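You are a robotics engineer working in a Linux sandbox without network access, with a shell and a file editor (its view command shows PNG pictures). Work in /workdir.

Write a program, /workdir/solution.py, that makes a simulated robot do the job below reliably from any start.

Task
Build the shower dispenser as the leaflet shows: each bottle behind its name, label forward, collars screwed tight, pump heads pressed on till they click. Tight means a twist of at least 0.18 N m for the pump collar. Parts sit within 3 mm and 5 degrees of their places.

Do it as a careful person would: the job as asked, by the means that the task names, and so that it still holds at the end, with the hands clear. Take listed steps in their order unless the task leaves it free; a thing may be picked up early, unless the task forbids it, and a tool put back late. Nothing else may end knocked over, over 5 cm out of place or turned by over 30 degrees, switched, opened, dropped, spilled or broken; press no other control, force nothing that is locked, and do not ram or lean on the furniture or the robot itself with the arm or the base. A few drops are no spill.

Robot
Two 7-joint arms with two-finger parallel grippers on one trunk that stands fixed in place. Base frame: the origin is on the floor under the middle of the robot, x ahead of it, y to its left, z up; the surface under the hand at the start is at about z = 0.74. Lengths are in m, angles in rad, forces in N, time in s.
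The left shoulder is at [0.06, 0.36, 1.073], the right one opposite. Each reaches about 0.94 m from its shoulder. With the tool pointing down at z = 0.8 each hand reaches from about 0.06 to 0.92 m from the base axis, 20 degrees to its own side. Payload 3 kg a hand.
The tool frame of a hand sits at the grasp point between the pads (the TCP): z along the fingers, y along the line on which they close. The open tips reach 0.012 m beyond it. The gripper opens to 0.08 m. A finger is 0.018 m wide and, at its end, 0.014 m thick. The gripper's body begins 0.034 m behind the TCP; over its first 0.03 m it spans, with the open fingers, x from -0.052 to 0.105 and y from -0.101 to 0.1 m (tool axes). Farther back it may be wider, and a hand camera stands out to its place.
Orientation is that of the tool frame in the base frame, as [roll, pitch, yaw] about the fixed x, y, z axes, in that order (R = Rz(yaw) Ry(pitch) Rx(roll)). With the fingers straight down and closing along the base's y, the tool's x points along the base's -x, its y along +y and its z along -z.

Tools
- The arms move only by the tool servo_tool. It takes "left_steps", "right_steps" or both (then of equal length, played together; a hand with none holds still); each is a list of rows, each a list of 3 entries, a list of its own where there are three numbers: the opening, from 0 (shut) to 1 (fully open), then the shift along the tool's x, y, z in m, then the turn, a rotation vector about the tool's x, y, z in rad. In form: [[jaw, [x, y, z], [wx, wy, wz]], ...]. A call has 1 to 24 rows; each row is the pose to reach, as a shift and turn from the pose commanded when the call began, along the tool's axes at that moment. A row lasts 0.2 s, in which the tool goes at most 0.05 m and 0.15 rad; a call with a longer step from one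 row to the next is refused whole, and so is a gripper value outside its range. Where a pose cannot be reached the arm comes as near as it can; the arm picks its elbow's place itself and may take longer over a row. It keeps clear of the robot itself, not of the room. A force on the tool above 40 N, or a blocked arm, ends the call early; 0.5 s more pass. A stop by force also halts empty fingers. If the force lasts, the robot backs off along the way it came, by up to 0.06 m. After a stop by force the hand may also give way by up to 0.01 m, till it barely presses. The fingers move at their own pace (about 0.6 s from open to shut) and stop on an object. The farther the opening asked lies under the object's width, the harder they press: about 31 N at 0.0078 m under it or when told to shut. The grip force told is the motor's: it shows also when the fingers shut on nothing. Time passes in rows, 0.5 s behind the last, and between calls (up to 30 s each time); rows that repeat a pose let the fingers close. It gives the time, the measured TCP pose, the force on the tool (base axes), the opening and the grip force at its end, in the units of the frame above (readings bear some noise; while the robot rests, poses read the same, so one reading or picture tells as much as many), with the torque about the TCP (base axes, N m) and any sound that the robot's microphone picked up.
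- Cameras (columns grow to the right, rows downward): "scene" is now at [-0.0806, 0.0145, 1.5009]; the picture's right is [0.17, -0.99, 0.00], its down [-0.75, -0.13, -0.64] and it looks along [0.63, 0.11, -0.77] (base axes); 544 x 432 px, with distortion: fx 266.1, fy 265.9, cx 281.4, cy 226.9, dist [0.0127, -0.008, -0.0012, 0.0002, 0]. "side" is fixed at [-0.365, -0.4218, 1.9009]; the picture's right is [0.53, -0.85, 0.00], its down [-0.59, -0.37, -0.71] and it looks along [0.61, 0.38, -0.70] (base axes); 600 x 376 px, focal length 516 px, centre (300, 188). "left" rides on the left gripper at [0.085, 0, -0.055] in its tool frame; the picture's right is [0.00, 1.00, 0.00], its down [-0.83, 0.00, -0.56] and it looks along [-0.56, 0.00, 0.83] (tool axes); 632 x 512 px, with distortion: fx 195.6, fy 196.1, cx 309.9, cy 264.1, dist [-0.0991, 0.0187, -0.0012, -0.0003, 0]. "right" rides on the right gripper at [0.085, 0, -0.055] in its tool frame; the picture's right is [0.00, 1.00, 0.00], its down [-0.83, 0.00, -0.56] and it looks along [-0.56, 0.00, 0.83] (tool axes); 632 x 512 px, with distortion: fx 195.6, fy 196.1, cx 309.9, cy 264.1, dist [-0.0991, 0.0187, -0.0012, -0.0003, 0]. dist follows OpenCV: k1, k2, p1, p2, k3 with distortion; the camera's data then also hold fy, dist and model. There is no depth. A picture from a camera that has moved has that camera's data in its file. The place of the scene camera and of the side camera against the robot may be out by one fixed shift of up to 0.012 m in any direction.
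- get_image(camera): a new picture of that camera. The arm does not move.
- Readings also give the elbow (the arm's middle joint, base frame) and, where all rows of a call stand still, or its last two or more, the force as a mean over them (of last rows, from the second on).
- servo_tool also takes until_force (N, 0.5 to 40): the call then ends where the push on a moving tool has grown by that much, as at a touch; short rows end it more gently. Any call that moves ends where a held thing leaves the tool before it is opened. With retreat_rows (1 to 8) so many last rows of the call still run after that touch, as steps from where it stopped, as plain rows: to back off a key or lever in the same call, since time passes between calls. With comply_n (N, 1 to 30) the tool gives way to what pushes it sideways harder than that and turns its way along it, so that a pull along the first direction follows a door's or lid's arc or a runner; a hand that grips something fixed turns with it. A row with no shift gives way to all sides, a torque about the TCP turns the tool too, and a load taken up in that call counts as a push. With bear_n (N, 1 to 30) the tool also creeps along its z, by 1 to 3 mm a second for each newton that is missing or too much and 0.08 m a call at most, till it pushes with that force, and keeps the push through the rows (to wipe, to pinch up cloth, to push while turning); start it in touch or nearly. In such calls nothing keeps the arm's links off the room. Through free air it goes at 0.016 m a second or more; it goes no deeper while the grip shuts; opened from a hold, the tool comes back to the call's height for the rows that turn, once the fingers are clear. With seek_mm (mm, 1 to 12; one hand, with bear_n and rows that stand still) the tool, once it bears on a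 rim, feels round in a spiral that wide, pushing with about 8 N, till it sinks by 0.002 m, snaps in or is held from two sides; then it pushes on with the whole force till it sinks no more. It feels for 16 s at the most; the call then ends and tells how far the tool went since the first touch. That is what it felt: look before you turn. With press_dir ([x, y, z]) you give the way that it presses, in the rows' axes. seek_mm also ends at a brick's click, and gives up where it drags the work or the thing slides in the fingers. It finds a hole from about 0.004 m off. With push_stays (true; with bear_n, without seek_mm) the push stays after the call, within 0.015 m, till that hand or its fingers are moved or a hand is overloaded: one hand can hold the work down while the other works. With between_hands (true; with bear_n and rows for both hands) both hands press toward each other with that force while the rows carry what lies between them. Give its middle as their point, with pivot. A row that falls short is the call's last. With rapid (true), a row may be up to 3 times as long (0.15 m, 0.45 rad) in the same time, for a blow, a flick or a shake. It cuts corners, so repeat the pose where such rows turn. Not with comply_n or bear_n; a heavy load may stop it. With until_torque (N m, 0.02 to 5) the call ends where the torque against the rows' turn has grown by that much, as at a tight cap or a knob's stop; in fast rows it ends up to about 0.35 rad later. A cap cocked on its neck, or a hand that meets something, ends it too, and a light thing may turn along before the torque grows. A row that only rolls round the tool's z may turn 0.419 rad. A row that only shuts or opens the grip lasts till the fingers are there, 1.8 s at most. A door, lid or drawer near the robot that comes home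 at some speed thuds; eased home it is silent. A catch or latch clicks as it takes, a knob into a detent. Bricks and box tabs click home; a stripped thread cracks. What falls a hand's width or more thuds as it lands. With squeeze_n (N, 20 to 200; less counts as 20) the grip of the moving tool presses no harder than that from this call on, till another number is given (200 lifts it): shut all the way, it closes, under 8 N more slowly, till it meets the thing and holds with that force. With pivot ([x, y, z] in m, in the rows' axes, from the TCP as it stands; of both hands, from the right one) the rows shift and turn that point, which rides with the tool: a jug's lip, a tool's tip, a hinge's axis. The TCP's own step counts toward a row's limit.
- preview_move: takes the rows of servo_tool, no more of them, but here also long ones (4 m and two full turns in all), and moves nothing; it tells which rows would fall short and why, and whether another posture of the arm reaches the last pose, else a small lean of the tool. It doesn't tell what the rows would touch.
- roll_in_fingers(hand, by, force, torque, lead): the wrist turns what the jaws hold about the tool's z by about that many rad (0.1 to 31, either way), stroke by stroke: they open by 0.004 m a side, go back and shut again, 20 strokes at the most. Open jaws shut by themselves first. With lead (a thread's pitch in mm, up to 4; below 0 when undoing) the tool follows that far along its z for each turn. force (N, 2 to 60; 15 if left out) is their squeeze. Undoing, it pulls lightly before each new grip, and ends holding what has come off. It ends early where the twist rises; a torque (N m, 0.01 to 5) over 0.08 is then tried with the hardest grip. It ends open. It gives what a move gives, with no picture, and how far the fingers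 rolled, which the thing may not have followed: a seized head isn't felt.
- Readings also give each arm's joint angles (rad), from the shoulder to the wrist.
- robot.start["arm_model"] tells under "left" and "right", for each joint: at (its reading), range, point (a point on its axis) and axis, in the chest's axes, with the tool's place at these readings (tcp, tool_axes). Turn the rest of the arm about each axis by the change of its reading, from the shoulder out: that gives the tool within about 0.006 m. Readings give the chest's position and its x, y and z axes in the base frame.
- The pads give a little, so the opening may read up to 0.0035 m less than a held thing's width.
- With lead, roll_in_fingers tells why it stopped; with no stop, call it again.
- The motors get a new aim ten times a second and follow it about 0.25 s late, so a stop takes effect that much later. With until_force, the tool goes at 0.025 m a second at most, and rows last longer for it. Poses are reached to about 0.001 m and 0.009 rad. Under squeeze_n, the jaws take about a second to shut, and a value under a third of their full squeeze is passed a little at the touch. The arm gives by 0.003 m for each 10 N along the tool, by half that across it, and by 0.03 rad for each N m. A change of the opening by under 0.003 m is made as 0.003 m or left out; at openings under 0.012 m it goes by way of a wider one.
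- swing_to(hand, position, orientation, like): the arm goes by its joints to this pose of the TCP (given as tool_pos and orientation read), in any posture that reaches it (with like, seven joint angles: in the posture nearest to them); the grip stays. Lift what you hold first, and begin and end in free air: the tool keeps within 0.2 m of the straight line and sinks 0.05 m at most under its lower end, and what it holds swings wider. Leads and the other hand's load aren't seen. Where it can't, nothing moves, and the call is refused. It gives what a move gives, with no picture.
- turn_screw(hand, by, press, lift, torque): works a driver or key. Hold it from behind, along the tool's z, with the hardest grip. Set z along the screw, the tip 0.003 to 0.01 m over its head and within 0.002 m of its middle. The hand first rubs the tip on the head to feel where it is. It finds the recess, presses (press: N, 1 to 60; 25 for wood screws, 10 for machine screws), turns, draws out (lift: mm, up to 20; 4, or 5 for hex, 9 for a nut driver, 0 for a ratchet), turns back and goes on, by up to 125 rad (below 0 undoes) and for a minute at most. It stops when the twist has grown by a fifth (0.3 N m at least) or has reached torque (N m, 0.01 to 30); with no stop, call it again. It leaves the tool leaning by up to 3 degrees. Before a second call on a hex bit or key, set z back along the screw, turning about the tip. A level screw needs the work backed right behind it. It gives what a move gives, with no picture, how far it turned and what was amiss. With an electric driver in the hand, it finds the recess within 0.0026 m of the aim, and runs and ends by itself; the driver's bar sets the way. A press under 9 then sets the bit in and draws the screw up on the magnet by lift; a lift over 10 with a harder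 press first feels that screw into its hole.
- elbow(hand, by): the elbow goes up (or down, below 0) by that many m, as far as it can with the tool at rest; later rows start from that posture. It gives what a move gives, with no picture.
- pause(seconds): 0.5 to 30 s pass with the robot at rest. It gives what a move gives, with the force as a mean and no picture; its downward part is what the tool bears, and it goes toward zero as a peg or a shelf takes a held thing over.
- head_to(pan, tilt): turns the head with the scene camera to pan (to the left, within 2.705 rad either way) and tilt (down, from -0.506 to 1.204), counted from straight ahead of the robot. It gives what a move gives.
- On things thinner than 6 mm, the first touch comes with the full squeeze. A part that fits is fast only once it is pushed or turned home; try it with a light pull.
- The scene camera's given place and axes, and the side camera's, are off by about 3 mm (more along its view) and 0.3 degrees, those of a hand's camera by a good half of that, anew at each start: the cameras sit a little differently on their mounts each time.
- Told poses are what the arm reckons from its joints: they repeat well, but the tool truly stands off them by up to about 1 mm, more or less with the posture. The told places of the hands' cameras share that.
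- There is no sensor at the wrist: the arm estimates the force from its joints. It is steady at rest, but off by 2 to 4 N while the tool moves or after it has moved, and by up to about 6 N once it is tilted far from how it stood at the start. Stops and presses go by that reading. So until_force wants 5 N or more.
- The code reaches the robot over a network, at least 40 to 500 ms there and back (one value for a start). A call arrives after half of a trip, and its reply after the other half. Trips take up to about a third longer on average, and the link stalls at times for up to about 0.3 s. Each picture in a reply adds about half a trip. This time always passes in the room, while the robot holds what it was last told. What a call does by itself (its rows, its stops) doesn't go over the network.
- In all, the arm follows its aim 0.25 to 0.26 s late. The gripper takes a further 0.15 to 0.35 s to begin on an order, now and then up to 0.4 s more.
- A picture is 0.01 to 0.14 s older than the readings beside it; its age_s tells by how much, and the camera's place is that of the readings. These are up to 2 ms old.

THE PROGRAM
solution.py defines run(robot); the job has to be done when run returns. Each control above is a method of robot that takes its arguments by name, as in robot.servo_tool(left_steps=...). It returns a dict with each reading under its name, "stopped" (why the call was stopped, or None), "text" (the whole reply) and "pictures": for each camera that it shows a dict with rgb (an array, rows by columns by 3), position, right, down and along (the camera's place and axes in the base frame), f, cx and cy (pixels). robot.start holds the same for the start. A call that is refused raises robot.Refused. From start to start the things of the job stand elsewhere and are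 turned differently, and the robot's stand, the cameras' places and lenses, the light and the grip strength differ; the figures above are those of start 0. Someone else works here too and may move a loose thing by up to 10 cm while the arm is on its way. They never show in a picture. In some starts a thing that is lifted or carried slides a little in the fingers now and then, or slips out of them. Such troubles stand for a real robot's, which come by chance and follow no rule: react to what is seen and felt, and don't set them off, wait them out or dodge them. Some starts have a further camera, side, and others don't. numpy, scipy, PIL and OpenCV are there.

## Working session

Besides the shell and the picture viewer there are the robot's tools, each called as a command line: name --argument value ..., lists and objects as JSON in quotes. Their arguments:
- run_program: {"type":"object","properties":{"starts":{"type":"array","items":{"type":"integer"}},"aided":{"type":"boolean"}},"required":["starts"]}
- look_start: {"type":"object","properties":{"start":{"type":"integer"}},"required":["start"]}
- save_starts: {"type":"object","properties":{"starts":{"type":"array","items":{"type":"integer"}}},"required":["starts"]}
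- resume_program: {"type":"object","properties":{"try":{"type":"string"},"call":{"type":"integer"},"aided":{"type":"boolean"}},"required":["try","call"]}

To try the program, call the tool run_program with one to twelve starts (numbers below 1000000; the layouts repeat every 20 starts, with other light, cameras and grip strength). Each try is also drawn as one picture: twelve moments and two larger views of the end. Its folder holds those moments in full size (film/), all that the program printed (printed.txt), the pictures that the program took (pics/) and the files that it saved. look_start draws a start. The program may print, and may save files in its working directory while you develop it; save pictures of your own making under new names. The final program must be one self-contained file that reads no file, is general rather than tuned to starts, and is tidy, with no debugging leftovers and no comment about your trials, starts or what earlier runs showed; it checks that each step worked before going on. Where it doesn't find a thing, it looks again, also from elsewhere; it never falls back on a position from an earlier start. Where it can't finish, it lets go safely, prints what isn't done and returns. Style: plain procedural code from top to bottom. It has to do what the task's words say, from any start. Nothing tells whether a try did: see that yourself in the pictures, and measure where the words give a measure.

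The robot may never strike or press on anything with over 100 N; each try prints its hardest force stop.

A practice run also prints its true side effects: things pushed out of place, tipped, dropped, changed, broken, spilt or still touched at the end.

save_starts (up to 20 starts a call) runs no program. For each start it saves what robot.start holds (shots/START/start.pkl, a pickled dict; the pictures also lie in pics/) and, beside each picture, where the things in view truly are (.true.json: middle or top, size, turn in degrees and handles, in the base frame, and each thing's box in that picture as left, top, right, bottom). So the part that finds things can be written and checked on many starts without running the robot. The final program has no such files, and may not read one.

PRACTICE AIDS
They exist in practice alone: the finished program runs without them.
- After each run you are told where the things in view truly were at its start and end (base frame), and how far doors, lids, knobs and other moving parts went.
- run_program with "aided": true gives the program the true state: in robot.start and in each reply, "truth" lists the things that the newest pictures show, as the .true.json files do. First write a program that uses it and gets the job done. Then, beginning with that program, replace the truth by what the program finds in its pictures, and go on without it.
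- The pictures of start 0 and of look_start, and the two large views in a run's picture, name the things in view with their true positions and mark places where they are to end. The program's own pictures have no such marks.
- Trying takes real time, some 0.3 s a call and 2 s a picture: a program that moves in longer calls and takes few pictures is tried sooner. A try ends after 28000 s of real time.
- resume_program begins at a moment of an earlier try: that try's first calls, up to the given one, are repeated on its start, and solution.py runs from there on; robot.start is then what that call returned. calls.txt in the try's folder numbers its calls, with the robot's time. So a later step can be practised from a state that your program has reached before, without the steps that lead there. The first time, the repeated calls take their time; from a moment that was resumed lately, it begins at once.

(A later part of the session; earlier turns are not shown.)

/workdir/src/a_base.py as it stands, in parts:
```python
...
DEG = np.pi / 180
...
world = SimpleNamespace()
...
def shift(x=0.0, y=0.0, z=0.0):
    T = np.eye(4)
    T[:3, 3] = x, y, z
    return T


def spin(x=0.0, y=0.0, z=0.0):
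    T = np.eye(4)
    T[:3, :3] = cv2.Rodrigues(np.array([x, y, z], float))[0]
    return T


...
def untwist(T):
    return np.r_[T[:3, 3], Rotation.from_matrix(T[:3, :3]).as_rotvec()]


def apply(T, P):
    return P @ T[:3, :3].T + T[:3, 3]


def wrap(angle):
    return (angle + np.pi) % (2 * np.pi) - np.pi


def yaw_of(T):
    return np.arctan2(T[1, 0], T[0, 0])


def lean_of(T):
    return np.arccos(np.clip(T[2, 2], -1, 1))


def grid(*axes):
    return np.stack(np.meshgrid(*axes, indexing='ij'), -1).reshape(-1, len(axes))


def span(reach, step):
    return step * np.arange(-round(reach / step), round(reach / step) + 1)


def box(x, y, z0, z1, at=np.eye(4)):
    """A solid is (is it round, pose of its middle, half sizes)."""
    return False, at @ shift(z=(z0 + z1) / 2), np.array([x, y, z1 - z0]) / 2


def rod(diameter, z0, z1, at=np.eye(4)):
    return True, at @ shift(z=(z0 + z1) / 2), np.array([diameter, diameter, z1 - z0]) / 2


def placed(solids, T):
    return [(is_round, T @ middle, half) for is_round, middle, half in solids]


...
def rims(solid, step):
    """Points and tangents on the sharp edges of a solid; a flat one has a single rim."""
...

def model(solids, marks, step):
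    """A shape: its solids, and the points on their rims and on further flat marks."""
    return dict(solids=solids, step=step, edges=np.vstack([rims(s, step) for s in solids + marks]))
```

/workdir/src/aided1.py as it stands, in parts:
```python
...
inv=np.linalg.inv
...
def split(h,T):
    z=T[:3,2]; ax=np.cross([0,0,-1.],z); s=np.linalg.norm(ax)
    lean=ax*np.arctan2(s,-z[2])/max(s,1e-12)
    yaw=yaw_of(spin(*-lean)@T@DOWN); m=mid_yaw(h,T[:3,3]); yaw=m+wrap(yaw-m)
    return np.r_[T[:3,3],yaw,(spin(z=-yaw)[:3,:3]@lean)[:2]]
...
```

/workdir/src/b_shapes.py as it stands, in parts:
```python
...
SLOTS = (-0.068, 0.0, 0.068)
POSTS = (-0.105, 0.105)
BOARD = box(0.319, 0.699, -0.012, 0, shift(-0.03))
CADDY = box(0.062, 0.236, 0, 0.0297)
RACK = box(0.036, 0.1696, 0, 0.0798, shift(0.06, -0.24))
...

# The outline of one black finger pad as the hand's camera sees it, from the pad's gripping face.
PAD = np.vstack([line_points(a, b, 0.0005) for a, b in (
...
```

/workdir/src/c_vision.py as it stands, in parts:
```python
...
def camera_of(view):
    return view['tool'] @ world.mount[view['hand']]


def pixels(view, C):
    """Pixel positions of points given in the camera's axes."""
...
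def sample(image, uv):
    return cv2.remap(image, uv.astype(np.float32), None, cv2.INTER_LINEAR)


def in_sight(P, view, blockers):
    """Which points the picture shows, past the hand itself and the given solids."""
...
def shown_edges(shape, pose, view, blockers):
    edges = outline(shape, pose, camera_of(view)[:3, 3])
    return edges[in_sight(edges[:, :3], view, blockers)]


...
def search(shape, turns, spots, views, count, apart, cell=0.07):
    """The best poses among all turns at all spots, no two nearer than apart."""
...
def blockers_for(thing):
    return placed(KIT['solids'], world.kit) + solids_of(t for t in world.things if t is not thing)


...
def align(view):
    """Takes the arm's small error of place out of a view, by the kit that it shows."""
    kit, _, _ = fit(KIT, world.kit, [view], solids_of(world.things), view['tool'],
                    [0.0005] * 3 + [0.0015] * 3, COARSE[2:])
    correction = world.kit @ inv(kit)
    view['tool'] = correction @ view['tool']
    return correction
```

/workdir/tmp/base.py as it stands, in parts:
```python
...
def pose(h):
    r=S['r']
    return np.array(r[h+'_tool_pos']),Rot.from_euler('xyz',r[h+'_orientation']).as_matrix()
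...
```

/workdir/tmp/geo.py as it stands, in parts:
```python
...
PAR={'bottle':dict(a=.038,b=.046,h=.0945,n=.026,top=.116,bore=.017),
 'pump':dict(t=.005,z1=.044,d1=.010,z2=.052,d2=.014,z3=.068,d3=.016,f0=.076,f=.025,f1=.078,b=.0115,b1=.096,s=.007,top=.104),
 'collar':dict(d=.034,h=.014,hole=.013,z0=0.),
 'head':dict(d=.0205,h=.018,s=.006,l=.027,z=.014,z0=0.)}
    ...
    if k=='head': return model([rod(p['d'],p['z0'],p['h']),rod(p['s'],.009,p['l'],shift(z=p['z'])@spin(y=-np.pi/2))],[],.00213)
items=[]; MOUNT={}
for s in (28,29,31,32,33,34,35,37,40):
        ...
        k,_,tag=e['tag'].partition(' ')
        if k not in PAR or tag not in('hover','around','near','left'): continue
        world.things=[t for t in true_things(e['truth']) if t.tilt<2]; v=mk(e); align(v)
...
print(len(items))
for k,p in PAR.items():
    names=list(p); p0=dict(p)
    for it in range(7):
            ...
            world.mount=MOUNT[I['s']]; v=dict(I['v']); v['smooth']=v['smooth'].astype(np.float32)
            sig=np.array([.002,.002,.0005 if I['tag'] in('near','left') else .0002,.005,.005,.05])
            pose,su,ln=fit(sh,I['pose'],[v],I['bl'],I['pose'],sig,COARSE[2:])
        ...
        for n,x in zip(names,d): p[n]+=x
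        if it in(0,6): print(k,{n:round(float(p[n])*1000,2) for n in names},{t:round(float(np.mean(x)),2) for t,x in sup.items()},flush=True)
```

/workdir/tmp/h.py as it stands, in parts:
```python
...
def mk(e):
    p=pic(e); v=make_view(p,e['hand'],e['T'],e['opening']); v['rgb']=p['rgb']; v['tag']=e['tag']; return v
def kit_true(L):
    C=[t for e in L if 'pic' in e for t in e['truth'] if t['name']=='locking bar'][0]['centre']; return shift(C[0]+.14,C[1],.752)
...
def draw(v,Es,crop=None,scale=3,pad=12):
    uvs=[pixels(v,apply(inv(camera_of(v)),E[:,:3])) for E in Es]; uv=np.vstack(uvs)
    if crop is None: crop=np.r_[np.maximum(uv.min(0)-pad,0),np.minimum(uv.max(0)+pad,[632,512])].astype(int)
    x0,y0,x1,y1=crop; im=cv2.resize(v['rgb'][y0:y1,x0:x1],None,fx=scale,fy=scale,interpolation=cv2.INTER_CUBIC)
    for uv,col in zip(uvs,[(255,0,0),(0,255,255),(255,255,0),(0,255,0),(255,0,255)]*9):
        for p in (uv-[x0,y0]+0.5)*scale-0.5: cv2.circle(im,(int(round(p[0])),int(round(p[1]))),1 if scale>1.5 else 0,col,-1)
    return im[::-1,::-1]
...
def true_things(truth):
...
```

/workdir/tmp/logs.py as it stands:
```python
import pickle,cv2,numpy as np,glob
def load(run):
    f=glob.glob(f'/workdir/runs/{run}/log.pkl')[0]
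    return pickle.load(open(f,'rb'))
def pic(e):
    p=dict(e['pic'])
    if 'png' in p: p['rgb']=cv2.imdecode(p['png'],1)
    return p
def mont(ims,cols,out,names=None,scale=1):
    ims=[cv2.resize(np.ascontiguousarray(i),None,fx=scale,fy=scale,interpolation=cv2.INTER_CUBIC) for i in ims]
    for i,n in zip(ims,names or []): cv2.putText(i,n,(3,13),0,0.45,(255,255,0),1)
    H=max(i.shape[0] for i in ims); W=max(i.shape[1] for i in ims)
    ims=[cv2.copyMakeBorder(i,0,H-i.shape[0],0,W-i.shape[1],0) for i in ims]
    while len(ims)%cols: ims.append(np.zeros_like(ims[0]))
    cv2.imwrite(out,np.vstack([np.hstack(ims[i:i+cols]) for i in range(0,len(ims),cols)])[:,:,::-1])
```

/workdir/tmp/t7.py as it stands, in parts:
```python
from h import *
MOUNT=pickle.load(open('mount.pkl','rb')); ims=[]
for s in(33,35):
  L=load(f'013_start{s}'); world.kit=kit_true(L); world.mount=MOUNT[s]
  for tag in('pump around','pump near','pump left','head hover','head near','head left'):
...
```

View /workdir/tmp/a.png

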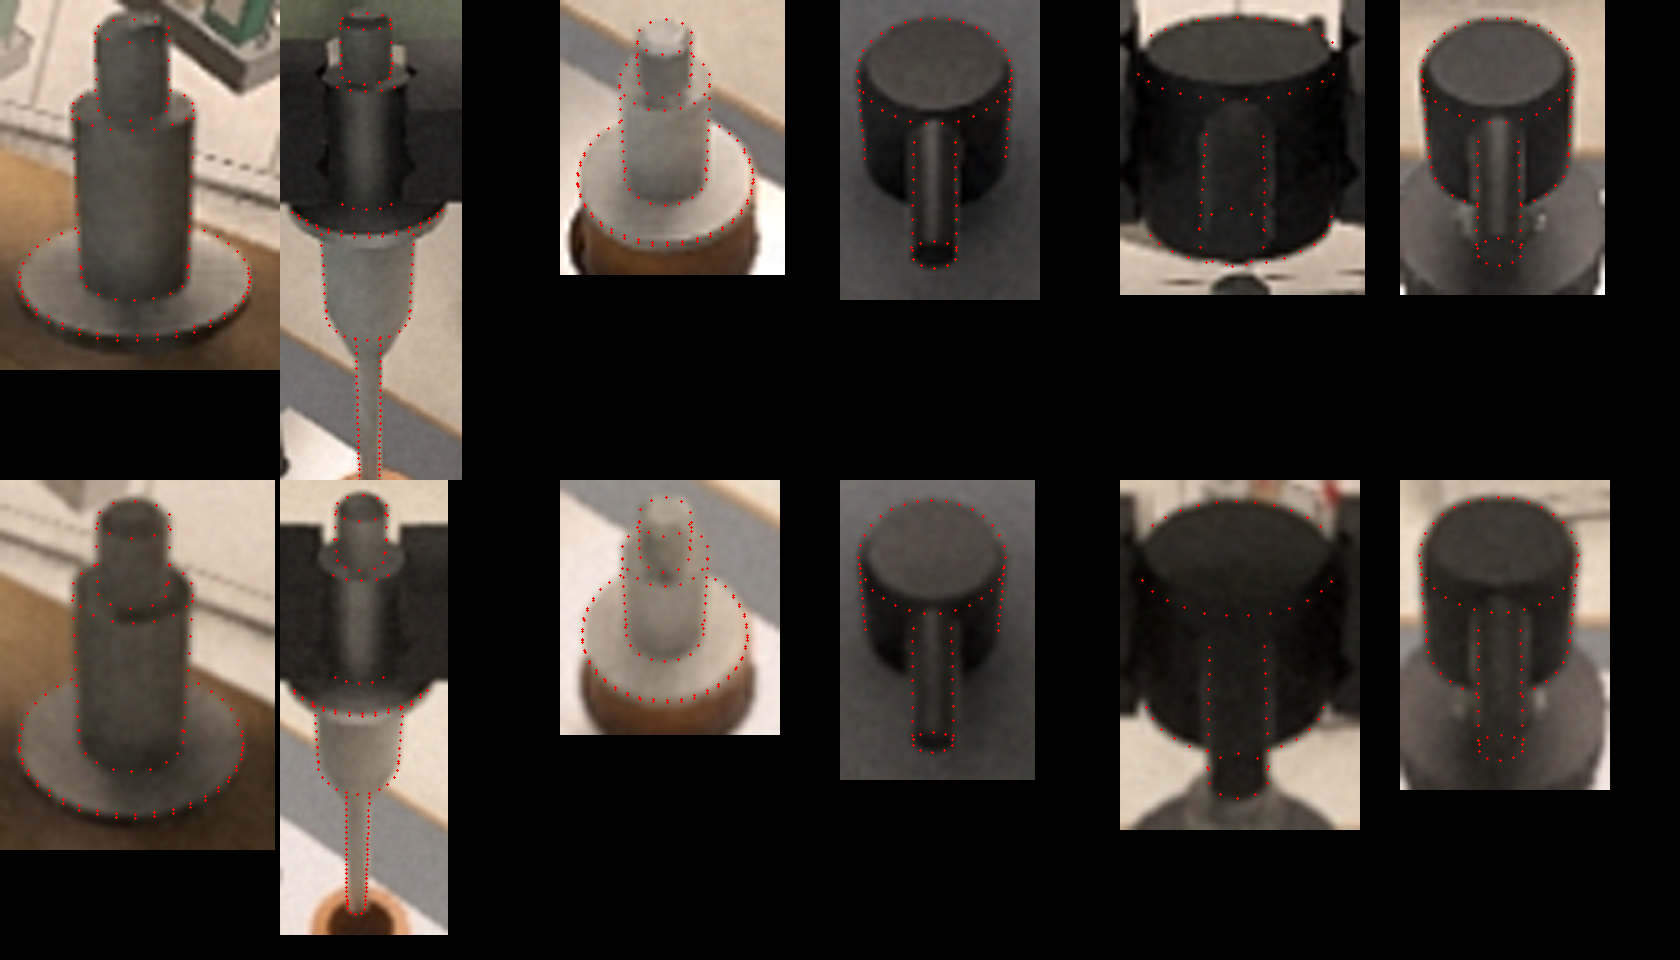

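```bash
cd /workdir/tmp; python - <<'E'
s=open('/workdir/src/a_base.py').read()
a=s.index("def model(")
s=s[:a]+'''def ring(diameter, z, at=np.eye(4)):
    return rod(diameter, z, z, at)


def model(step, sharp=(), blunt=(), marks=()):
    """A shape made of solids with sharp rims, solids without, and flat marks on them."""
    return dict(step=step, solids=[*sharp, *blunt], edges=np.vstack([rims(s, step) for s in (*sharp, *marks)]))
'''
open('/workdir/src/a_base.py','w').write(s)
s=open('/workdir/src/b_shapes.py').read()
a=s.index("KIT = "); b=s.index("# The outline of one")
s=s[:a]+'''FIXTURES = [CADDY, RACK] + [rod(0.0078, 0.0297, 0.13, shift(0, y)) for y in POSTS]
POCKETS = [box(0.0395, 0.0476, 0.0297, 0.0297, shift(0, y)) for y in SLOTS]
KIT = model(0.006, [BOARD] + FIXTURES, marks=POCKETS + [box(0.3126, 0.6926, 0, 0, shift(-0.03))])
SPOUT = shift(z=0.0139) @ spin(y=-90 * DEG)
SHAPES = {
    'bottle': model(0.003, [box(0.0374, 0.0454, 0, 0.0948), rod(0.0259, 0.0948, 0.1162)],
                    marks=[ring(0.0175, 0.1162)]),
    'bar': model(0.004, [box(0.0397, 0.2355, 0, 0.008)],
                 marks=[ring(0.0289, 0.008, shift(0, y)) for y in SLOTS]
                 + [ring(0.0092, 0.008, shift(0, y)) for y in POSTS]),
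    'pump': model(0.002, [rod(0.0252, 0.0762, 0.0777), rod(0.0118, 0.0777, 0.0959)],
                  [rod(0.0047, 0, 0.05), rod(0.0152, 0.055, 0.0762), rod(0.0069, 0.0959, 0.1031)],
                  [ring(0.0055, 0.104)]),
    'collar': model(0.002, [rod(0.0337, 0.0003, 0.0142)], marks=[ring(0.0129, 0.0142)]),
    'head': model(0.002, [], [rod(0.0204, 0.0003, 0.0168), rod(0.0055, 0.009, 0.0272, SPOUT)],
                  [ring(0.0204, 0.0003), ring(0.018, 0.018), ring(0.0055, 0.0272, SPOUT)]),
}

'''+s[b:]
open('/workdir/src/b_shapes.py','w').write(s)
s=open('/workdir/src/c_vision.py').read()
s=s.replace("placed(KIT['solids'], world.kit) + solids_of","placed(FIXTURES, world.kit) + solids_of")
open('/workdir/src/c_vision.py','w').write(s)
s=open('geo.py').read()
a=s.index("PAR="); b=s.index("items=[]")
s=s[:a]+'''PAR={'pump':dict(t=.0047,d2=.0152,f0=.0762,f=.0252,f1=.0777,b=.0118,b1=.0959,s=.0069,st=.0055,top=.104),
 'collar':dict(d=.0337,h=.0142,hole=.0129,z0=0.0003),
 'head':dict(d=.0204,db=.0202,dt=.018,h=.018,s=.0055,l=.0272,z=.0139,z0=0.0003)}
def build(k,p):
    if k=='pump': return model(.00213,[rod(p['f'],p['f0'],p['f1']),rod(p['b'],p['f1'],p['b1'])],[rod(p['t'],0,.05),rod(p['d2'],.055,p['f0']),rod(p['s'],p['b1'],.1031)],[ring(p['st'],p['top'])])
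    if k=='collar': return model(.00213,[rod(p['d'],p['z0'],p['h'])],marks=[ring(p['hole'],p['h'])])
    SP=shift(z=p['z'])@spin(y=-np.pi/2)
    if k=='head': return model(.00213,[],[rod(p['d'],p['z0'],.0168),rod(p['s'],.009,p['l'],SP)],[ring(p['db'],p['z0']),ring(p['dt'],p['h']),ring(p['s'],p['l'],SP)])
'''+s[b:]
open('geo.py','w').write(s)
E
python geo.py
```

```text
317
pump {'t': 4.71, 'd2': 15.14, 'f0': 77.43, 'f': 25.12, 'f1': 78.22, 'b': 11.69, 'b1': 96.33, 's': 6.8, 'st': 5.57, 'top': 104.18} {'hover': 0.75, 'around': 0.72, 'near': 0.58, 'left': 0.65}
pump {'t': 4.69, 'd2': 15.29, 'f0': 78.36, 'f': 25.03, 'f1': 78.36, 'b': 11.7, 'b1': 96.32, 's': 6.83, 'st': 4.87, 'top': 104.39} {'hover': 0.79, 'around': 0.83, 'near': 0.67, 'left': 0.64}
collar {'d': 33.72, 'h': 14.22, 'hole': 12.87, 'z0': 0.49} {'hover': 0.79, 'around': 0.76, 'near': 0.83, 'left': 0.75}
collar {'d': 33.69, 'h': 14.26, 'hole': 12.9, 'z0': 0.51} {'hover': 0.8, 'around': 0.77, 'near': 0.82, 'left': 0.75}
head {'d': 20.28, 'db': 20.16, 'dt': 18.17, 'h': 18.24, 's': 5.43, 'l': 27.47, 'z': 13.74, 'z0': -0.03} {'hover': 0.7, 'around': 0.66, 'near': 0.61, 'left': 0.7}
head {'d': 20.37, 'db': 20.19, 'dt': 17.87, 'h': 18.19, 's': 5.01, 'l': 27.75, 'z': 13.57, 'z0': -0.13} {'hover': 0.77, 'around': 0.7, 'near': 0.72, 'left': 0.73}
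```

```bash
cd /workdir/tmp; python - <<'E'
s=open('/workdir/src/b_shapes.py').read()
a=s.index("    'pump': model"); b=s.index("# The outline of one")
s=s[:a]+'''    'pump': model(0.002, [rod(0.0117, 0.078, 0.0961)],
                  [rod(0.0047, 0, 0.05), rod(0.0152, 0.055, 0.0765), rod(0.0251, 0.0765, 0.078),
                   rod(0.0068, 0.0961, 0.1031)], [ring(0.0251, 0.078), ring(0.0052, 0.1041)]),
    'collar': model(0.002, [rod(0.0337, 0.0004, 0.0142)], marks=[ring(0.0129, 0.0142)]),
    'head': model(0.002, [], [rod(0.0203, 0, 0.0168), rod(0.0052, 0.009, 0.0276, SPOUT)],
                  [ring(0.0202, 0), ring(0.0179, 0.0181), ring(0.0052, 0.0276, SPOUT)]),
}

'''+s[b:]
s=s.replace("shift(z=0.0139)","shift(z=0.0137)")
open('/workdir/src/b_shapes.py','w').write(s)
E
cat > t8.py <<'E'
from h import *
MOUNT=pickle.load(open('mount.pkl','rb'))
def colour(P,views,blockers):
    px=[sample(v['smooth'],pixels(v,apply(inv(camera_of(v)),P[in_sight(P,v,blockers)]))[None])[0]/v['mat'] for v in views if in_sight(P,v,blockers).any()]
    return np.log(np.vstack(px)+.01) if px else np.zeros((1,3))
CORE={'bottle':grid(span(.012,.012),span(.015,.015),[.01,.025,.085,.09]),'collar':grid(span(.009,.003),span(.009,.003),[.005]),'head':grid(span(.005,.0025),span(.005,.0025),[.006])}
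for s in (28,29,31,32,33,34,35,37,40):
    L=load(f'013_start{s}'); K=world.kit=kit_true(L); world.mount=MOUNT[s]
    for k,h,yaws in(('bottle','left',range(0,180,15)),('collar','right',[0]),('head','right',range(0,360,15))):
        Es=[e for e in L if 'pic' in e and e['hand']==h and e['tag'].startswith('survey')][:3]
        tr=true_things(Es[0]['truth']); world.things=[t for t in tr if t.kind in('bottle','bar') and h=='right']
        V=[mk(e) for e in Es]
        for v in V:
            align(v); P=apply(K,grid(np.arange(-.17,.12,.02),span(.32,.02),[0])); P=P[in_sight(P,v,blockers_for(None))]
            v['mat']=np.median(sample(v['smooth'],pixels(v,apply(inv(camera_of(v)),P))[None])[0],0)
        t0=time.time(); spots=apply(K,grid(np.arange(-.18,.125,.004),SIDE[h]*np.arange(-.03,.345,.004),[0]))
        C=search(SHAPES[k],[spin(z=y*DEG) for y in yaws],spots,V,10,.012); t1=time.time(); out=[]
        for p in C:
            p,su,ln=fit(SHAPES[k],p,V,blockers_for(None),p,[.004,.004,1e-5,1e-5,1e-5,.2],COARSE)
            t=min([t for t in tr if t.kind==k],key=lambda t:norm(t.pose[:3,3]-p[:3,3])); d=norm(t.pose[:3,3]-p[:3,3])*1000
            dy=wrap((yaw_of(p)-yaw_of(t.pose))*(2 if k=='bottle' else 1))/DEG/(2 if k=='bottle' else 1)
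            c=np.median(colour(apply(p,CORE[k]),V,blockers_for(None)),0)
            out.append(('T%.1f'%d+('/%.0f'%dy if k!='collar' else '') if d<4 else 'f')+':%.2f'%su+('(%.1f %.1f %.1f)'%(c.mean(),c[0]-c[1],c[2]-c[1]) if d<4 or su>.33 else ''))
        print(s,k,'%.1f %.1f'%(t1-t0,time.time()-t1),*out)
E
python t8.py
```

```text
28 bottle 1.2 0.2 T0.3/-0:0.72(-0.6 0.4 -0.8) T0.5/0:0.72(-0.6 -0.4 -0.2) T0.1/0:0.73(-0.2 0.1 -0.2) f:0.17 f:0.17 f:0.23 f:0.17 T0.5/0:0.71(-0.6 -0.4 -0.2) f:0.16 f:0.19
28 collar 0.1 0.2 T0.4:0.73(-0.7 0.0 -0.0) T0.3:0.66(-0.5 0.0 -0.0) T0.4:0.58(-0.6 0.0 -0.0) f:0.26 f:0.25 f:0.22 f:0.00 f:0.27 f:0.33(-1.1 0.2 -0.2) f:0.89(0.0 0.0 0.0)
28 head 2.4 0.1 T0.2/-0:0.72(-0.9 0.0 -0.0) T0.2/0:0.66(-0.9 0.0 -0.0) T0.5/-0:0.66(-0.4 0.0 -0.0) f:0.23 f:0.00 f:0.00 f:0.00 f:0.00 f:0.24 f:0.33(0.0 0.0 0.0)
29 bottle 1.2 0.3 T0.2/-0:0.74(-0.6 0.4 -0.7) T0.2/-1:0.64(-0.4 -0.3 -0.2) T0.1/0:0.74(-0.3 0.1 -0.2) f:0.23 f:0.19 f:0.17 f:0.12 f:0.16 f:0.29 f:0.20
29 collar 0.1 0.2 T0.3:0.79(-0.7 0.0 -0.0) T0.4:0.72(-0.5 0.0 -0.0) T0.3:0.70(-0.7 0.0 -0.0) f:0.22 f:0.23 f:0.00 f:0.34(0.0 0.0 0.0) f:0.11 f:0.00 f:0.25
29 head 2.4 0.2 T0.2/-0:0.76(-0.8 0.0 -0.0) T0.8/0:0.71(-0.8 0.0 -0.0) T0.6/0:0.73(-0.6 0.0 -0.0) f:0.00 f:0.00 f:0.23 f:0.00 f:0.00 f:0.22 f:0.35(-0.6 0.0 0.0)
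31 bottle 1.2 0.3 T0.3/1:0.68(-0.2 0.4 -0.7) T0.2/-0:0.65(-0.3 -0.3 -0.3) T0.1/-0:0.66(0.1 0.1 -0.2) f:0.17 f:0.22 f:0.22 f:0.20 f:0.23 f:0.20 f:0.24
31 collar 0.1 0.2 T0.4:0.59(-1.0 0.0 -0.0) T0.5:0.61(-0.4 0.0 -0.0) T0.5:0.56(-0.8 0.0 -0.0) f:0.21 f:0.28 f:0.18 f:0.00 f:0.07 f:0.25 f:0.20
31 head 2.3 0.1 T0.1/-0:0.66(-0.8 0.0 -0.0) T0.3/1:0.59(-0.7 0.0 -0.1) T0.1/1:0.60(-0.6 0.0 -0.1) f:0.21 f:0.00 f:0.00 f:0.00 f:0.00 f:0.00 f:0.21
32 bottle 1.1 0.2 T0.4/-0:0.75(-0.3 0.5 -0.8) T0.5/-0:0.65(-0.2 -0.4 -0.2) T0.3/0:0.68(0.2 0.1 -0.2) f:0.21 f:0.14 f:0.27 f:0.19 f:0.20 f:0.21 f:0.27
32 collar 0.1 0.2 T0.3:0.67(-1.0 0.0 -0.0) T0.3:0.66(-0.5 0.0 -0.0) T0.2:0.57(-0.8 0.1 -0.0) f:0.20 f:0.27 f:0.17 f:0.22 f:0.00 f:0.07 f:0.23
32 head 2.3 0.2 T0.4/-0:0.69(-0.7 0.0 -0.0) T0.3/0:0.63(-0.6 0.0 -0.0) T0.7/-0:0.60(-0.5 0.0 -0.0) f:0.00 f:0.00 f:0.21 f:0.81(0.0 0.0 0.0) f:0.25 f:0.23 f:0.21
33 bottle 1.2 0.3 T0.3/-0:0.71(-0.4 0.5 -0.7) T0.4/-1:0.63(-0.4 -0.4 -0.2) T0.2/-0:0.70(0.1 0.1 -0.2) f:0.23 f:0.22 f:0.23 f:0.29 f:0.24 f:0.27 f:0.19
33 collar 0.1 0.2 T0.3:0.77(-0.9 0.1 -0.0) T0.3:0.78(-0.5 0.0 -0.0) T0.3:0.72(-0.7 0.0 -0.0) f:0.28 f:0.25 f:0.24 f:0.26 f:0.26 f:0.00 f:0.00
33 head 2.4 0.1 T0.2/0:0.78(-0.7 0.0 -0.0) T0.3/0:0.73(-0.6 0.0 -0.0) T0.9/-0:0.75(-0.5 0.0 -0.0) f:0.25 f:0.00 f:0.00 f:0.00 f:0.00 f:0.27 f:0.00
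34 bottle 1.2 0.3 T0.3/-0:0.53(-0.3 -0.4 -0.2) T0.4/-0:0.66(-0.4 0.4 -0.7) T0.1/0:0.59(0.1 0.1 -0.2) f:0.18 f:0.22 f:0.18 f:0.20 f:0.23 f:0.13 f:0.14
34 collar 0.1 0.2 T0.2:0.82(-0.7 0.0 -0.0) T0.3:0.83(-0.5 0.0 -0.0) T0.4:0.78(-0.6 0.0 -0.0) f:0.24 f:0.26 f:0.00 f:0.27 f:0.26 f:0.23 f:0.00
34 head 2.4 0.1 T0.2/-0:0.76(-0.7 0.0 -0.0) T0.2/0:0.75(-0.6 0.0 -0.0) T0.8/-0:0.72(-0.7 0.0 -0.0) f:0.00 f:0.00 f:0.00 f:0.26 f:0.26 f:0.00 f:0.27
35 bottle 1.1 0.3 T0.4/-0:0.66(-0.3 -0.3 -0.2) T0.2/-0:0.74(-0.5 0.5 -0.7) T0.1/-0:0.65(-0.0 0.1 -0.2) f:0.26 f:0.17 f:0.12 f:0.20 f:0.18 f:0.21 f:0.26
35 collar 0.1 0.2 T0.3:0.77(-0.7 0.0 0.0) T0.3:0.67(-0.6 0.0 -0.0) T0.4:0.71(-0.4 0.0 -0.0) f:0.25 f:0.25 f:0.27 f:0.20 f:0.08 f:0.00 f:0.22
35 head 2.3 0.1 T0.2/-0:0.75(-0.7 0.0 -0.0) T0.3/-0:0.71(-0.6 0.0 -0.0) T0.1/0:0.70(-0.5 0.0 -0.0) f:0.24 f:0.00 f:0.00 f:0.27 f:0.00 f:0.25 f:0.00
37 bottle 1.1 0.2 T0.5/-0:0.66(-0.4 -0.3 -0.2) T0.5/-0:0.73(-0.5 0.5 -0.7) T0.4/0:0.74(-0.2 0.1 -0.2) f:0.19 f:0.30 f:0.27 f:0.15 f:0.17 f:0.21 f:0.18
37 collar 0.1 0.2 T0.4:0.76(-0.6 0.0 -0.0) T0.4:0.73(-0.6 0.0 0.0) T0.5:0.64(-0.6 0.0 -0.0) f:0.26 f:0.25 f:0.22 f:0.26 f:0.08 f:0.00 f:0.36(-1.1 0.2 -0.1)
37 head 2.4 0.1 T0.2/-0:0.74(-0.8 0.0 -0.0) T0.5/-0:0.68(-0.9 0.0 -0.0) T0.4/-0:0.71(-0.5 0.0 -0.0) f:0.00 f:0.00 f:0.28 f:0.00 f:0.38(-0.7 0.0 0.0) f:0.00 f:0.24
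40 bottle 1.1 0.2 T0.3/-1:0.71(-0.6 0.4 -0.8) T0.2/0:0.67(-0.1 0.1 -0.2) T0.4/-0:0.60(-0.5 -0.3 -0.3) f:0.24 f:0.09 f:0.26 f:0.23 f:0.20 f:0.22 f:0.20
40 collar 0.1 0.2 T0.3:0.83(-0.7 0.0 -0.0) T0.4:0.74(-0.6 0.0 -0.0) T0.3:0.77(-0.5 0.0 -0.0) f:0.27 f:0.26 f:0.00 f:0.00 f:0.25 f:0.07 f:0.41(0.0 0.0 0.0)
40 head 2.3 0.1 T0.3/0:0.76(-0.9 0.0 -0.0) T0.2/0:0.73(-0.9 0.0 -0.0) T0.5/-0:0.76(-0.8 0.0 -0.0) f:0.35(-0.8 0.1 -0.1) f:0.00 f:0.25 f:0.30 f:0.00 f:0.00 f:0.00
```

```bash
cd /workdir/tmp; cat > t9.py <<'E'
from h import *
MOUNT=pickle.load(open('mount.pkl','rb'))
def grip_frame(tool,pose):
    y=tool[:3,1]; x=np.cross(y,pose[:3,2]); x/=norm(x); F=np.eye(4); F[:3,:3]=np.array([x,y,np.cross(x,y)]).T
    F[:3,3]=pose[:3,3]+pose[:3,2]*((tool[:3,3]-pose[:3,3])@pose[:3,2]); return F
ST={}
for s in (28,29,31,32,33,34,35,37,40):
    L=load(f'013_start{s}'); K=world.kit=kit_true(L); world.mount=MOUNT[s]
    for e in L:
        if 'pic' not in e: continue
        k,_,tag=e['tag'].partition(' ')
        if k not in SHAPES or tag not in('hover','around','lifted','near'): continue
        world.things=true_things(e['truth']); v=mk(e); align(v); sh=SHAPES[k]
        t=min([t for t in world.things if t.kind==k],key=lambda t:norm(t.pose[:2,3]-e['T'][:2,3])+.3*abs(t.pose[2,3]+sh['edges'][:,2].max()-e['T'][2,3]))
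        bl=blockers_for(t)
        if tag=='hover': hv=v; continue
        if tag=='around':
            p,su,ln=fit(sh,t.pose,[hv,v],bl,t.pose,[.003,.003,.0003,1e-3,1e-3,.1]); G=inv(v['tool'])@p
            F=grip_frame(v['tool'],p); G=shift(y=-(inv(v['tool'])@F)[1,3])@G
            ST.setdefault((k,'around'),[]).append(np.r_[untwist(inv(t.pose)@p)*1000,su]); continue
        p0=v['tool']@G; F=grip_frame(v['tool'],p0); yaw=k in('bottle','head')
        pt,st,ln=fit(sh,p0,[v],bl,F,[.0007,.0002,.0003,.003,.006,.02 if yaw else .003 if k=='bar' else 1e-5])
        turns=[shift(*-F[:3,3])@F@spin(y=a)@spin(z=b)@inv(F)@p0 for a in span(15*DEG,3*DEG) for b in(span(20*DEG,5*DEG) if yaw else[0])]
        C=search(sh,turns,apply(F,grid(span(.004,.001),[0],np.arange(-.01,.0031,.001))),[v],3,.002)
        pl,sl,_=max([fit(sh,c,[v],bl,grip_frame(v['tool'],c),[.002,.0003,.002,.005,.06,.1 if yaw else .003 if k=='bar' else 1e-5]) for c in [p0]+C],key=lambda f:f[1])
        d=lambda p:untwist(inv(F)@p@inv(p0)@F)*1000
        slid=sl>st+.05; p=pl if slid else pt; err=(p[:3,3]-t.pose[:3,3])*1000
        if not slid: ST.setdefault((k,'tight'),[]).append(np.r_[d(pt),st]); ST.setdefault((k,'loose'),[]).append(np.r_[d(pl),sl])
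        if slid or t.tilt>1 or abs(err).max()>1.5 or st<.45: print(s,e['tag'],'tight %.2f'%st,d(pt).round(1),'loose %.2f'%sl,d(pl).round(1),'err',err.round(1),'yaw err %.0f'%(wrap(yaw_of(p)-yaw_of(t.pose))/DEG*(k in('bottle','bar','head'))),'tilt %.0f/%d'%(lean_of(p)/DEG,t.tilt))
for k,x in ST.items(): print(k,'mean',np.mean(x,0),'sd',np.std(x,0),'min support %.2f'%np.min(x,0)[-1])
E
time python t9.py
```

```text
28 pump lifted tight 0.52 [ 0.3  0.1 -0.1  8.2 -1.1  0. ] loose 0.58 [ 1.4 -0.  -0.8 11.7  4.3  0.1] err [-0.2  1.2 -0.3] yaw err 0 tilt 1/1
28 collar lifted tight 0.75 [ 1.   0.  -0.3  0.   1.7 -0. ] loose 0.80 [ 1.7  0.  -0.8 -0.4 -3.9 -0. ] err [ 0.8  0.2 -0.4] yaw err 0 tilt 0/0
28 collar near tight 0.79 [ 1.2  0.  -0.2  0.3  2.5  0. ] loose 0.85 [ 2.2 -0.  -0.7  0.9 -3.5  0. ] err [ 0.9  0.3 -0.4] yaw err -0 tilt 0/0
28 head near tight 0.63 [  0.3  -0.    0.1  -0.    3.4 -31.7] loose 0.69 [  0.1   0.1   0.3  -0.7  21.5 -38.6] err [ 1.  -0.1  0.9] yaw err -2 tilt 1/0
29 head near tight 0.53 [ 0.1 -0.1  0.  -0.2  0.2 21.1] loose 0.66 [  0.7   0.   -0.4  -1.  -13.1 143.1] err [0.3 0.4 0.3] yaw err -0 tilt 1/0
29 head lifted tight 0.64 [ 0.1  0.  -0.   0.   1.4 -3.9] loose 0.85 [  0.7  -0.   -0.4   1.8   5.9 301.5] err [-0.  -0.5  0.1] yaw err -1 tilt 0/0
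29 head near tight 0.52 [ -1.4  -0.1  -0.5   0.1   1.5 -22.8] loose 0.72 [ -0.3  -0.1  -1.4   3.5  23.  344.4] err [ 1.9 -0.4  0.3] yaw err 2 tilt 1/0
31 pump near tight 0.41 [ 0.3  0.1  0.1 -0.1  0.8 -0. ] loose 0.46 [ 3.8  0.1 -2.4  0.2 64.8 -0.2] err [-0.7  0.4  0.2] yaw err -0 tilt 0/0
31 collar lifted tight 0.85 [ 1.2  0.  -0.2  0.1  3.3 -0. ] loose 0.92 [ 2.5  0.  -0.8  0.3 -0.  -0. ] err [-0.2  0.7  0.2] yaw err 0 tilt 0/0
31 collar near tight 0.77 [ 1.3 -0.  -0.2  0.2  5.1 -0. ] loose 0.84 [ 2.2 -0.  -0.7  0.1  6.2  0. ] err [-0.1  0.3  0.3] yaw err 0 tilt 0/0
31 collar lifted tight 0.74 [ 1.   0.  -0.3 -0.1  6.6  0. ] loose 0.80 [ 1.6  0.  -0.8 -0.3 13.3  0. ] err [ 0.1  0.5 -0.1] yaw err 0 tilt 1/0
31 collar near tight 0.66 [ 0.9 -0.  -0.3 -0.3  3.4 -0. ] loose 0.73 [ 2.   0.  -1.2  0.   2.7 -0. ] err [ 0.5  0.2 -0.3] yaw err 0 tilt 0/0
31 collar lifted tight 0.81 [ 1.5  0.  -0.2  0.3  4.4  0. ] loose 0.91 [ 2.9  0.  -1.   0.7  1.8  0. ] err [0.8 0.3 0.1] yaw err -0 tilt 0/0
31 collar near tight 0.79 [ 1.5 -0.  -0.2  0.   5.1  0. ] loose 0.88 [ 2.9  0.  -1.   0.1  3.4  0. ] err [-0.2  0.1  0.2] yaw err -0 tilt 0/0
31 head lifted tight 0.62 [ 0.1  0.  -0.1 -0.5  0.1 22.8] loose 0.69 [ 1.1  0.1 -0.6 -0.9 -4.4 29.1] err [ 0.6  0.3 -0.4] yaw err 2 tilt 0/1
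31 head near tight 0.63 [ 0.1  0.  -0.1 -0.4 -1.1 22.8] loose 0.69 [  0.6   0.1  -0.4  -1.1 -11.   26.9] err [0.2 0.8 0.8] yaw err 2 tilt 1/1
32 collar near tight 0.73 [ 0.7 -0.1 -0.3 -0.3  5.9 -0. ] loose 0.79 [ 1.1 -0.1 -0.6 -0.9 13.6 -0. ] err [ 0.2  0.3 -0.2] yaw err -0 tilt 1/0
32 collar lifted tight 0.86 [ 1.1  0.  -0.3  0.2  4.8  0. ] loose 0.94 [ 2.1  0.  -0.9  0.7  3.6 -0. ] err [ 0.6  0.1 -0.4] yaw err 0 tilt 0/0
32 collar near tight 0.82 [ 1.1  0.  -0.3 -0.   4.7  0. ] loose 0.89 [ 1.9  0.  -0.8  0.1  4.6 -0. ] err [ 1.1 -0.2 -0.1] yaw err 0 tilt 0/0
32 head lifted tight 0.53 [ 0.2 -0.  -0.  -0.   1.  11. ] loose 0.66 [  0.4   0.   -0.1  -0.8  -5.3 325.3] err [0.1 0.5 0.5] yaw err -1 tilt 0/0
32 head near tight 0.51 [ 0.4 -0.1  0.  -0.2 -0.2  5.3] loose 0.62 [  0.7  -0.   -0.3  -2.7 -14.7 339.9] err [ 0.6 -0.4  0.2] yaw err -0 tilt 1/0
33 head near tight 0.63 [-0.   0.1  0.  -0.1  0.5 -8.8] loose 0.74 [ -0.6   0.1   0.4   0.5   8.3 165.9] err [-1.4  1.   0.9] yaw err -0 tilt 0/0
34 head near tight 0.71 [-0.1 -0.   0.2 -0.1  2.  -5.4] loose 0.80 [ -0.3   0.    0.4   0.8  19.1 -31.5] err [ 1.3 -0.4  0.8] yaw err -2 tilt 1/0
40 pump lifted tight 0.65 [ 0.1  0.2 -0.1 10.4 -0.9 -0. ] loose 0.75 [ 0.2 -0.  -0.2 16.1 -6.5 -0. ] err [0.5 2.  0.7] yaw err 0 tilt 1/1
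40 pump near tight 0.57 [-0.1  0.2 -0.1 12.   0.3  0. ] loose 0.68 [ 0.7  0.1 -0.7 17.2 15.9 -0.2] err [-1.3  0.3  0.5] yaw err -0 tilt 1/1
40 head near tight 0.68 [ 0.1  0.   0.2  0.   0.5 -6.7] loose 0.78 [-0.3  0.   0.4  0.  17.1 23.3] err [ 1.4 -1.   1. ] yaw err 1 tilt 1/0
('bottle', 'around') mean [ 0.25 -0.12 -0.05 -0.55 -0.18  4.55  0.66] sd [ 0.19  0.21  0.14  0.5   0.61 10.67  0.05] min support 0.53
('bottle', 'tight') mean [-0.04 -0.    0.12 -0.62 -1.16 -4.4   0.71] sd [ 0.22  0.07  0.11  1.75  1.79 16.32  0.07] min support 0.53
('bottle', 'loose') mean [-0.11  0.    0.18 -0.82 -1.69 -4.64  0.72] sd [ 0.33  0.07  0.18  2.32  3.47 19.17  0.06] min support 0.57
('bar', 'around') mean [-0.09 -0.07 -0.13 -0.18  0.07 -0.54  0.72] sd [0.13 0.2  0.24 0.42 0.04 0.69 0.04] min support 0.62
('bar', 'tight') mean [ 0.23  0.01  0.04  0.11 -0.69 -0.33  0.66] sd [0.36 0.03 0.15 0.24 2.02 1.05 0.07] min support 0.56
('bar', 'loose') mean [ 0.13  0.01  0.13 -0.06 -2.   -0.32  0.67] sd [0.61 0.04 0.29 0.73 2.66 1.08 0.07] min support 0.56
('pump', 'around') mean [ 0.02  0.13  0.08 -0.   -0.04 -0.    0.76] sd [0.11 0.15 0.13 0.05 0.03 0.   0.04] min support 0.69
('pump', 'tight') mean [ 0.17 -0.    0.   -0.49  0.09  0.    0.65] sd [0.14 0.06 0.05 2.3  0.88 0.   0.08] min support 0.41
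('pump', 'loose') mean [ 0.42  0.   -0.17 -0.69  2.15  0.    0.67] sd [ 0.57  0.06  0.4   3.28 18.38  0.12  0.08] min support 0.46
('collar', 'around') mean [-0.41 -0.15  0.24 -0.04  0.18 -0.    0.7 ] sd [0.46 0.26 0.41 0.09 0.12 0.02 0.09] min support 0.40
('collar', 'tight') mean [ 0.52  0.01 -0.13 -0.18  3.07 -0.    0.83] sd [0.28 0.03 0.08 0.27 1.1  0.   0.05] min support 0.74
('collar', 'loose') mean [ 0.84  0.02 -0.33 -0.44  5.37  0.    0.85] sd [0.47 0.03 0.2  0.65 3.97 0.01 0.04] min support 0.77
('head', 'around') mean [ 0.21 -0.12  0.1   0.01 -0.05 -3.31  0.7 ] sd [ 0.39  0.3   0.27  0.04  0.04 10.03  0.08] min support 0.48
('head', 'tight') mean [ 0.17  0.03  0.03 -0.01 -0.3   2.9   0.72] sd [0.16 0.04 0.08 0.14 1.32 9.82 0.05] min support 0.59
('head', 'loose') mean [ 0.3   0.04 -0.04 -0.02 -2.66  3.36  0.73] sd [ 0.45  0.05  0.33  0.36  8.45 12.04  0.05] min support 0.63
real	0m51.843s
user	0m50.698s
sys	0m0.209s
```

```bash
cd /workdir/tmp; python - <<'E'
s=open('geo.py').read()
a=s.index("PAR="); b=s.index("items=[]")
s=s[:a]+'''PAR={'collar':dict(d=.034,dt=.0332,db=.0336,h=.0141,hole=.0129,z0=0.0002)}
def build(k,p):
    return model(.00213,[],[rod(p['d'],p['z0']+.0005,p['h']-.0005)],[ring(p['hole'],p['h']),ring(p['dt'],p['h']),ring(p['db'],p['z0'])])
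'''+s[b:]
s=s.replace("('hover','around','near','left')","('hover','around','near','lifted')").replace("[.002,.002,.0005 if I['tag'] in('near','left') else .0002,.005,.005,.05]","[.0002,.0002,.0002 if I['tag'] in('near','lifted') else .00005,.003,.003,.05]")
s=s.replace("for k,p in PAR.items():\n","ALL=items\nfor tags in(('hover',),('around',),('near','lifted'),('hover','near','lifted')):\n    k='collar'; p=dict(PAR[k]); items=[I for I in ALL if I['tag'] in tags]\n").replace("if it in(0,6)","if it==6")
open('geo2.py','w').write(s)
E
python geo2.py
cat > t7.py <<'E'
from h import *
MOUNT=pickle.load(open('mount.pkl','rb')); ims=[]
for s in(31,33):
  L=load(f'013_start{s}'); world.kit=kit_true(L); world.mount=MOUNT[s]
  for tag in('collar hover','collar around','collar lifted','collar near'):
    e=[e for e in L if e.get('tag')==tag][2]; k=tag.split()[0]
    world.things=true_things(e['truth']); v=mk(e); align(v)
    t=min([t for t in world.things if t.kind==k],key=lambda t:norm(t.pose[:2,3]-e['T'][:2,3]))
    v['rgb']=np.uint8(255*(v['rgb']/255.)**.6)
    im=draw(v,[shown_edges(SHAPES[k],t.pose,v,blockers_for(t))],scale=5 if 'hover' not in tag else 9,pad=7); ims.append(im[:360,:440])
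mont(ims,4,'a.png')
E
python t7.py
```

```text
102
collar {'d': 34.9, 'dt': 33.86, 'db': 32.95, 'h': 13.68, 'hole': 12.67, 'z0': -0.87} {'hover': 0.82}
collar {'d': 34.2, 'dt': 33.4, 'db': 33.18, 'h': 14.3, 'hole': 12.96, 'z0': 0.3} {'around': 0.79}
collar {'d': 33.82, 'dt': 33.35, 'db': 33.15, 'h': 14.38, 'hole': 12.87, 'z0': 0.35} {'lifted': 0.85, 'near': 0.81}
collar {'d': 34.76, 'dt': 33.53, 'db': 33.26, 'h': 14.19, 'hole': 12.81, 'z0': 0.2} {'hover': 0.8, 'lifted': 0.84, 'near': 0.78}
```

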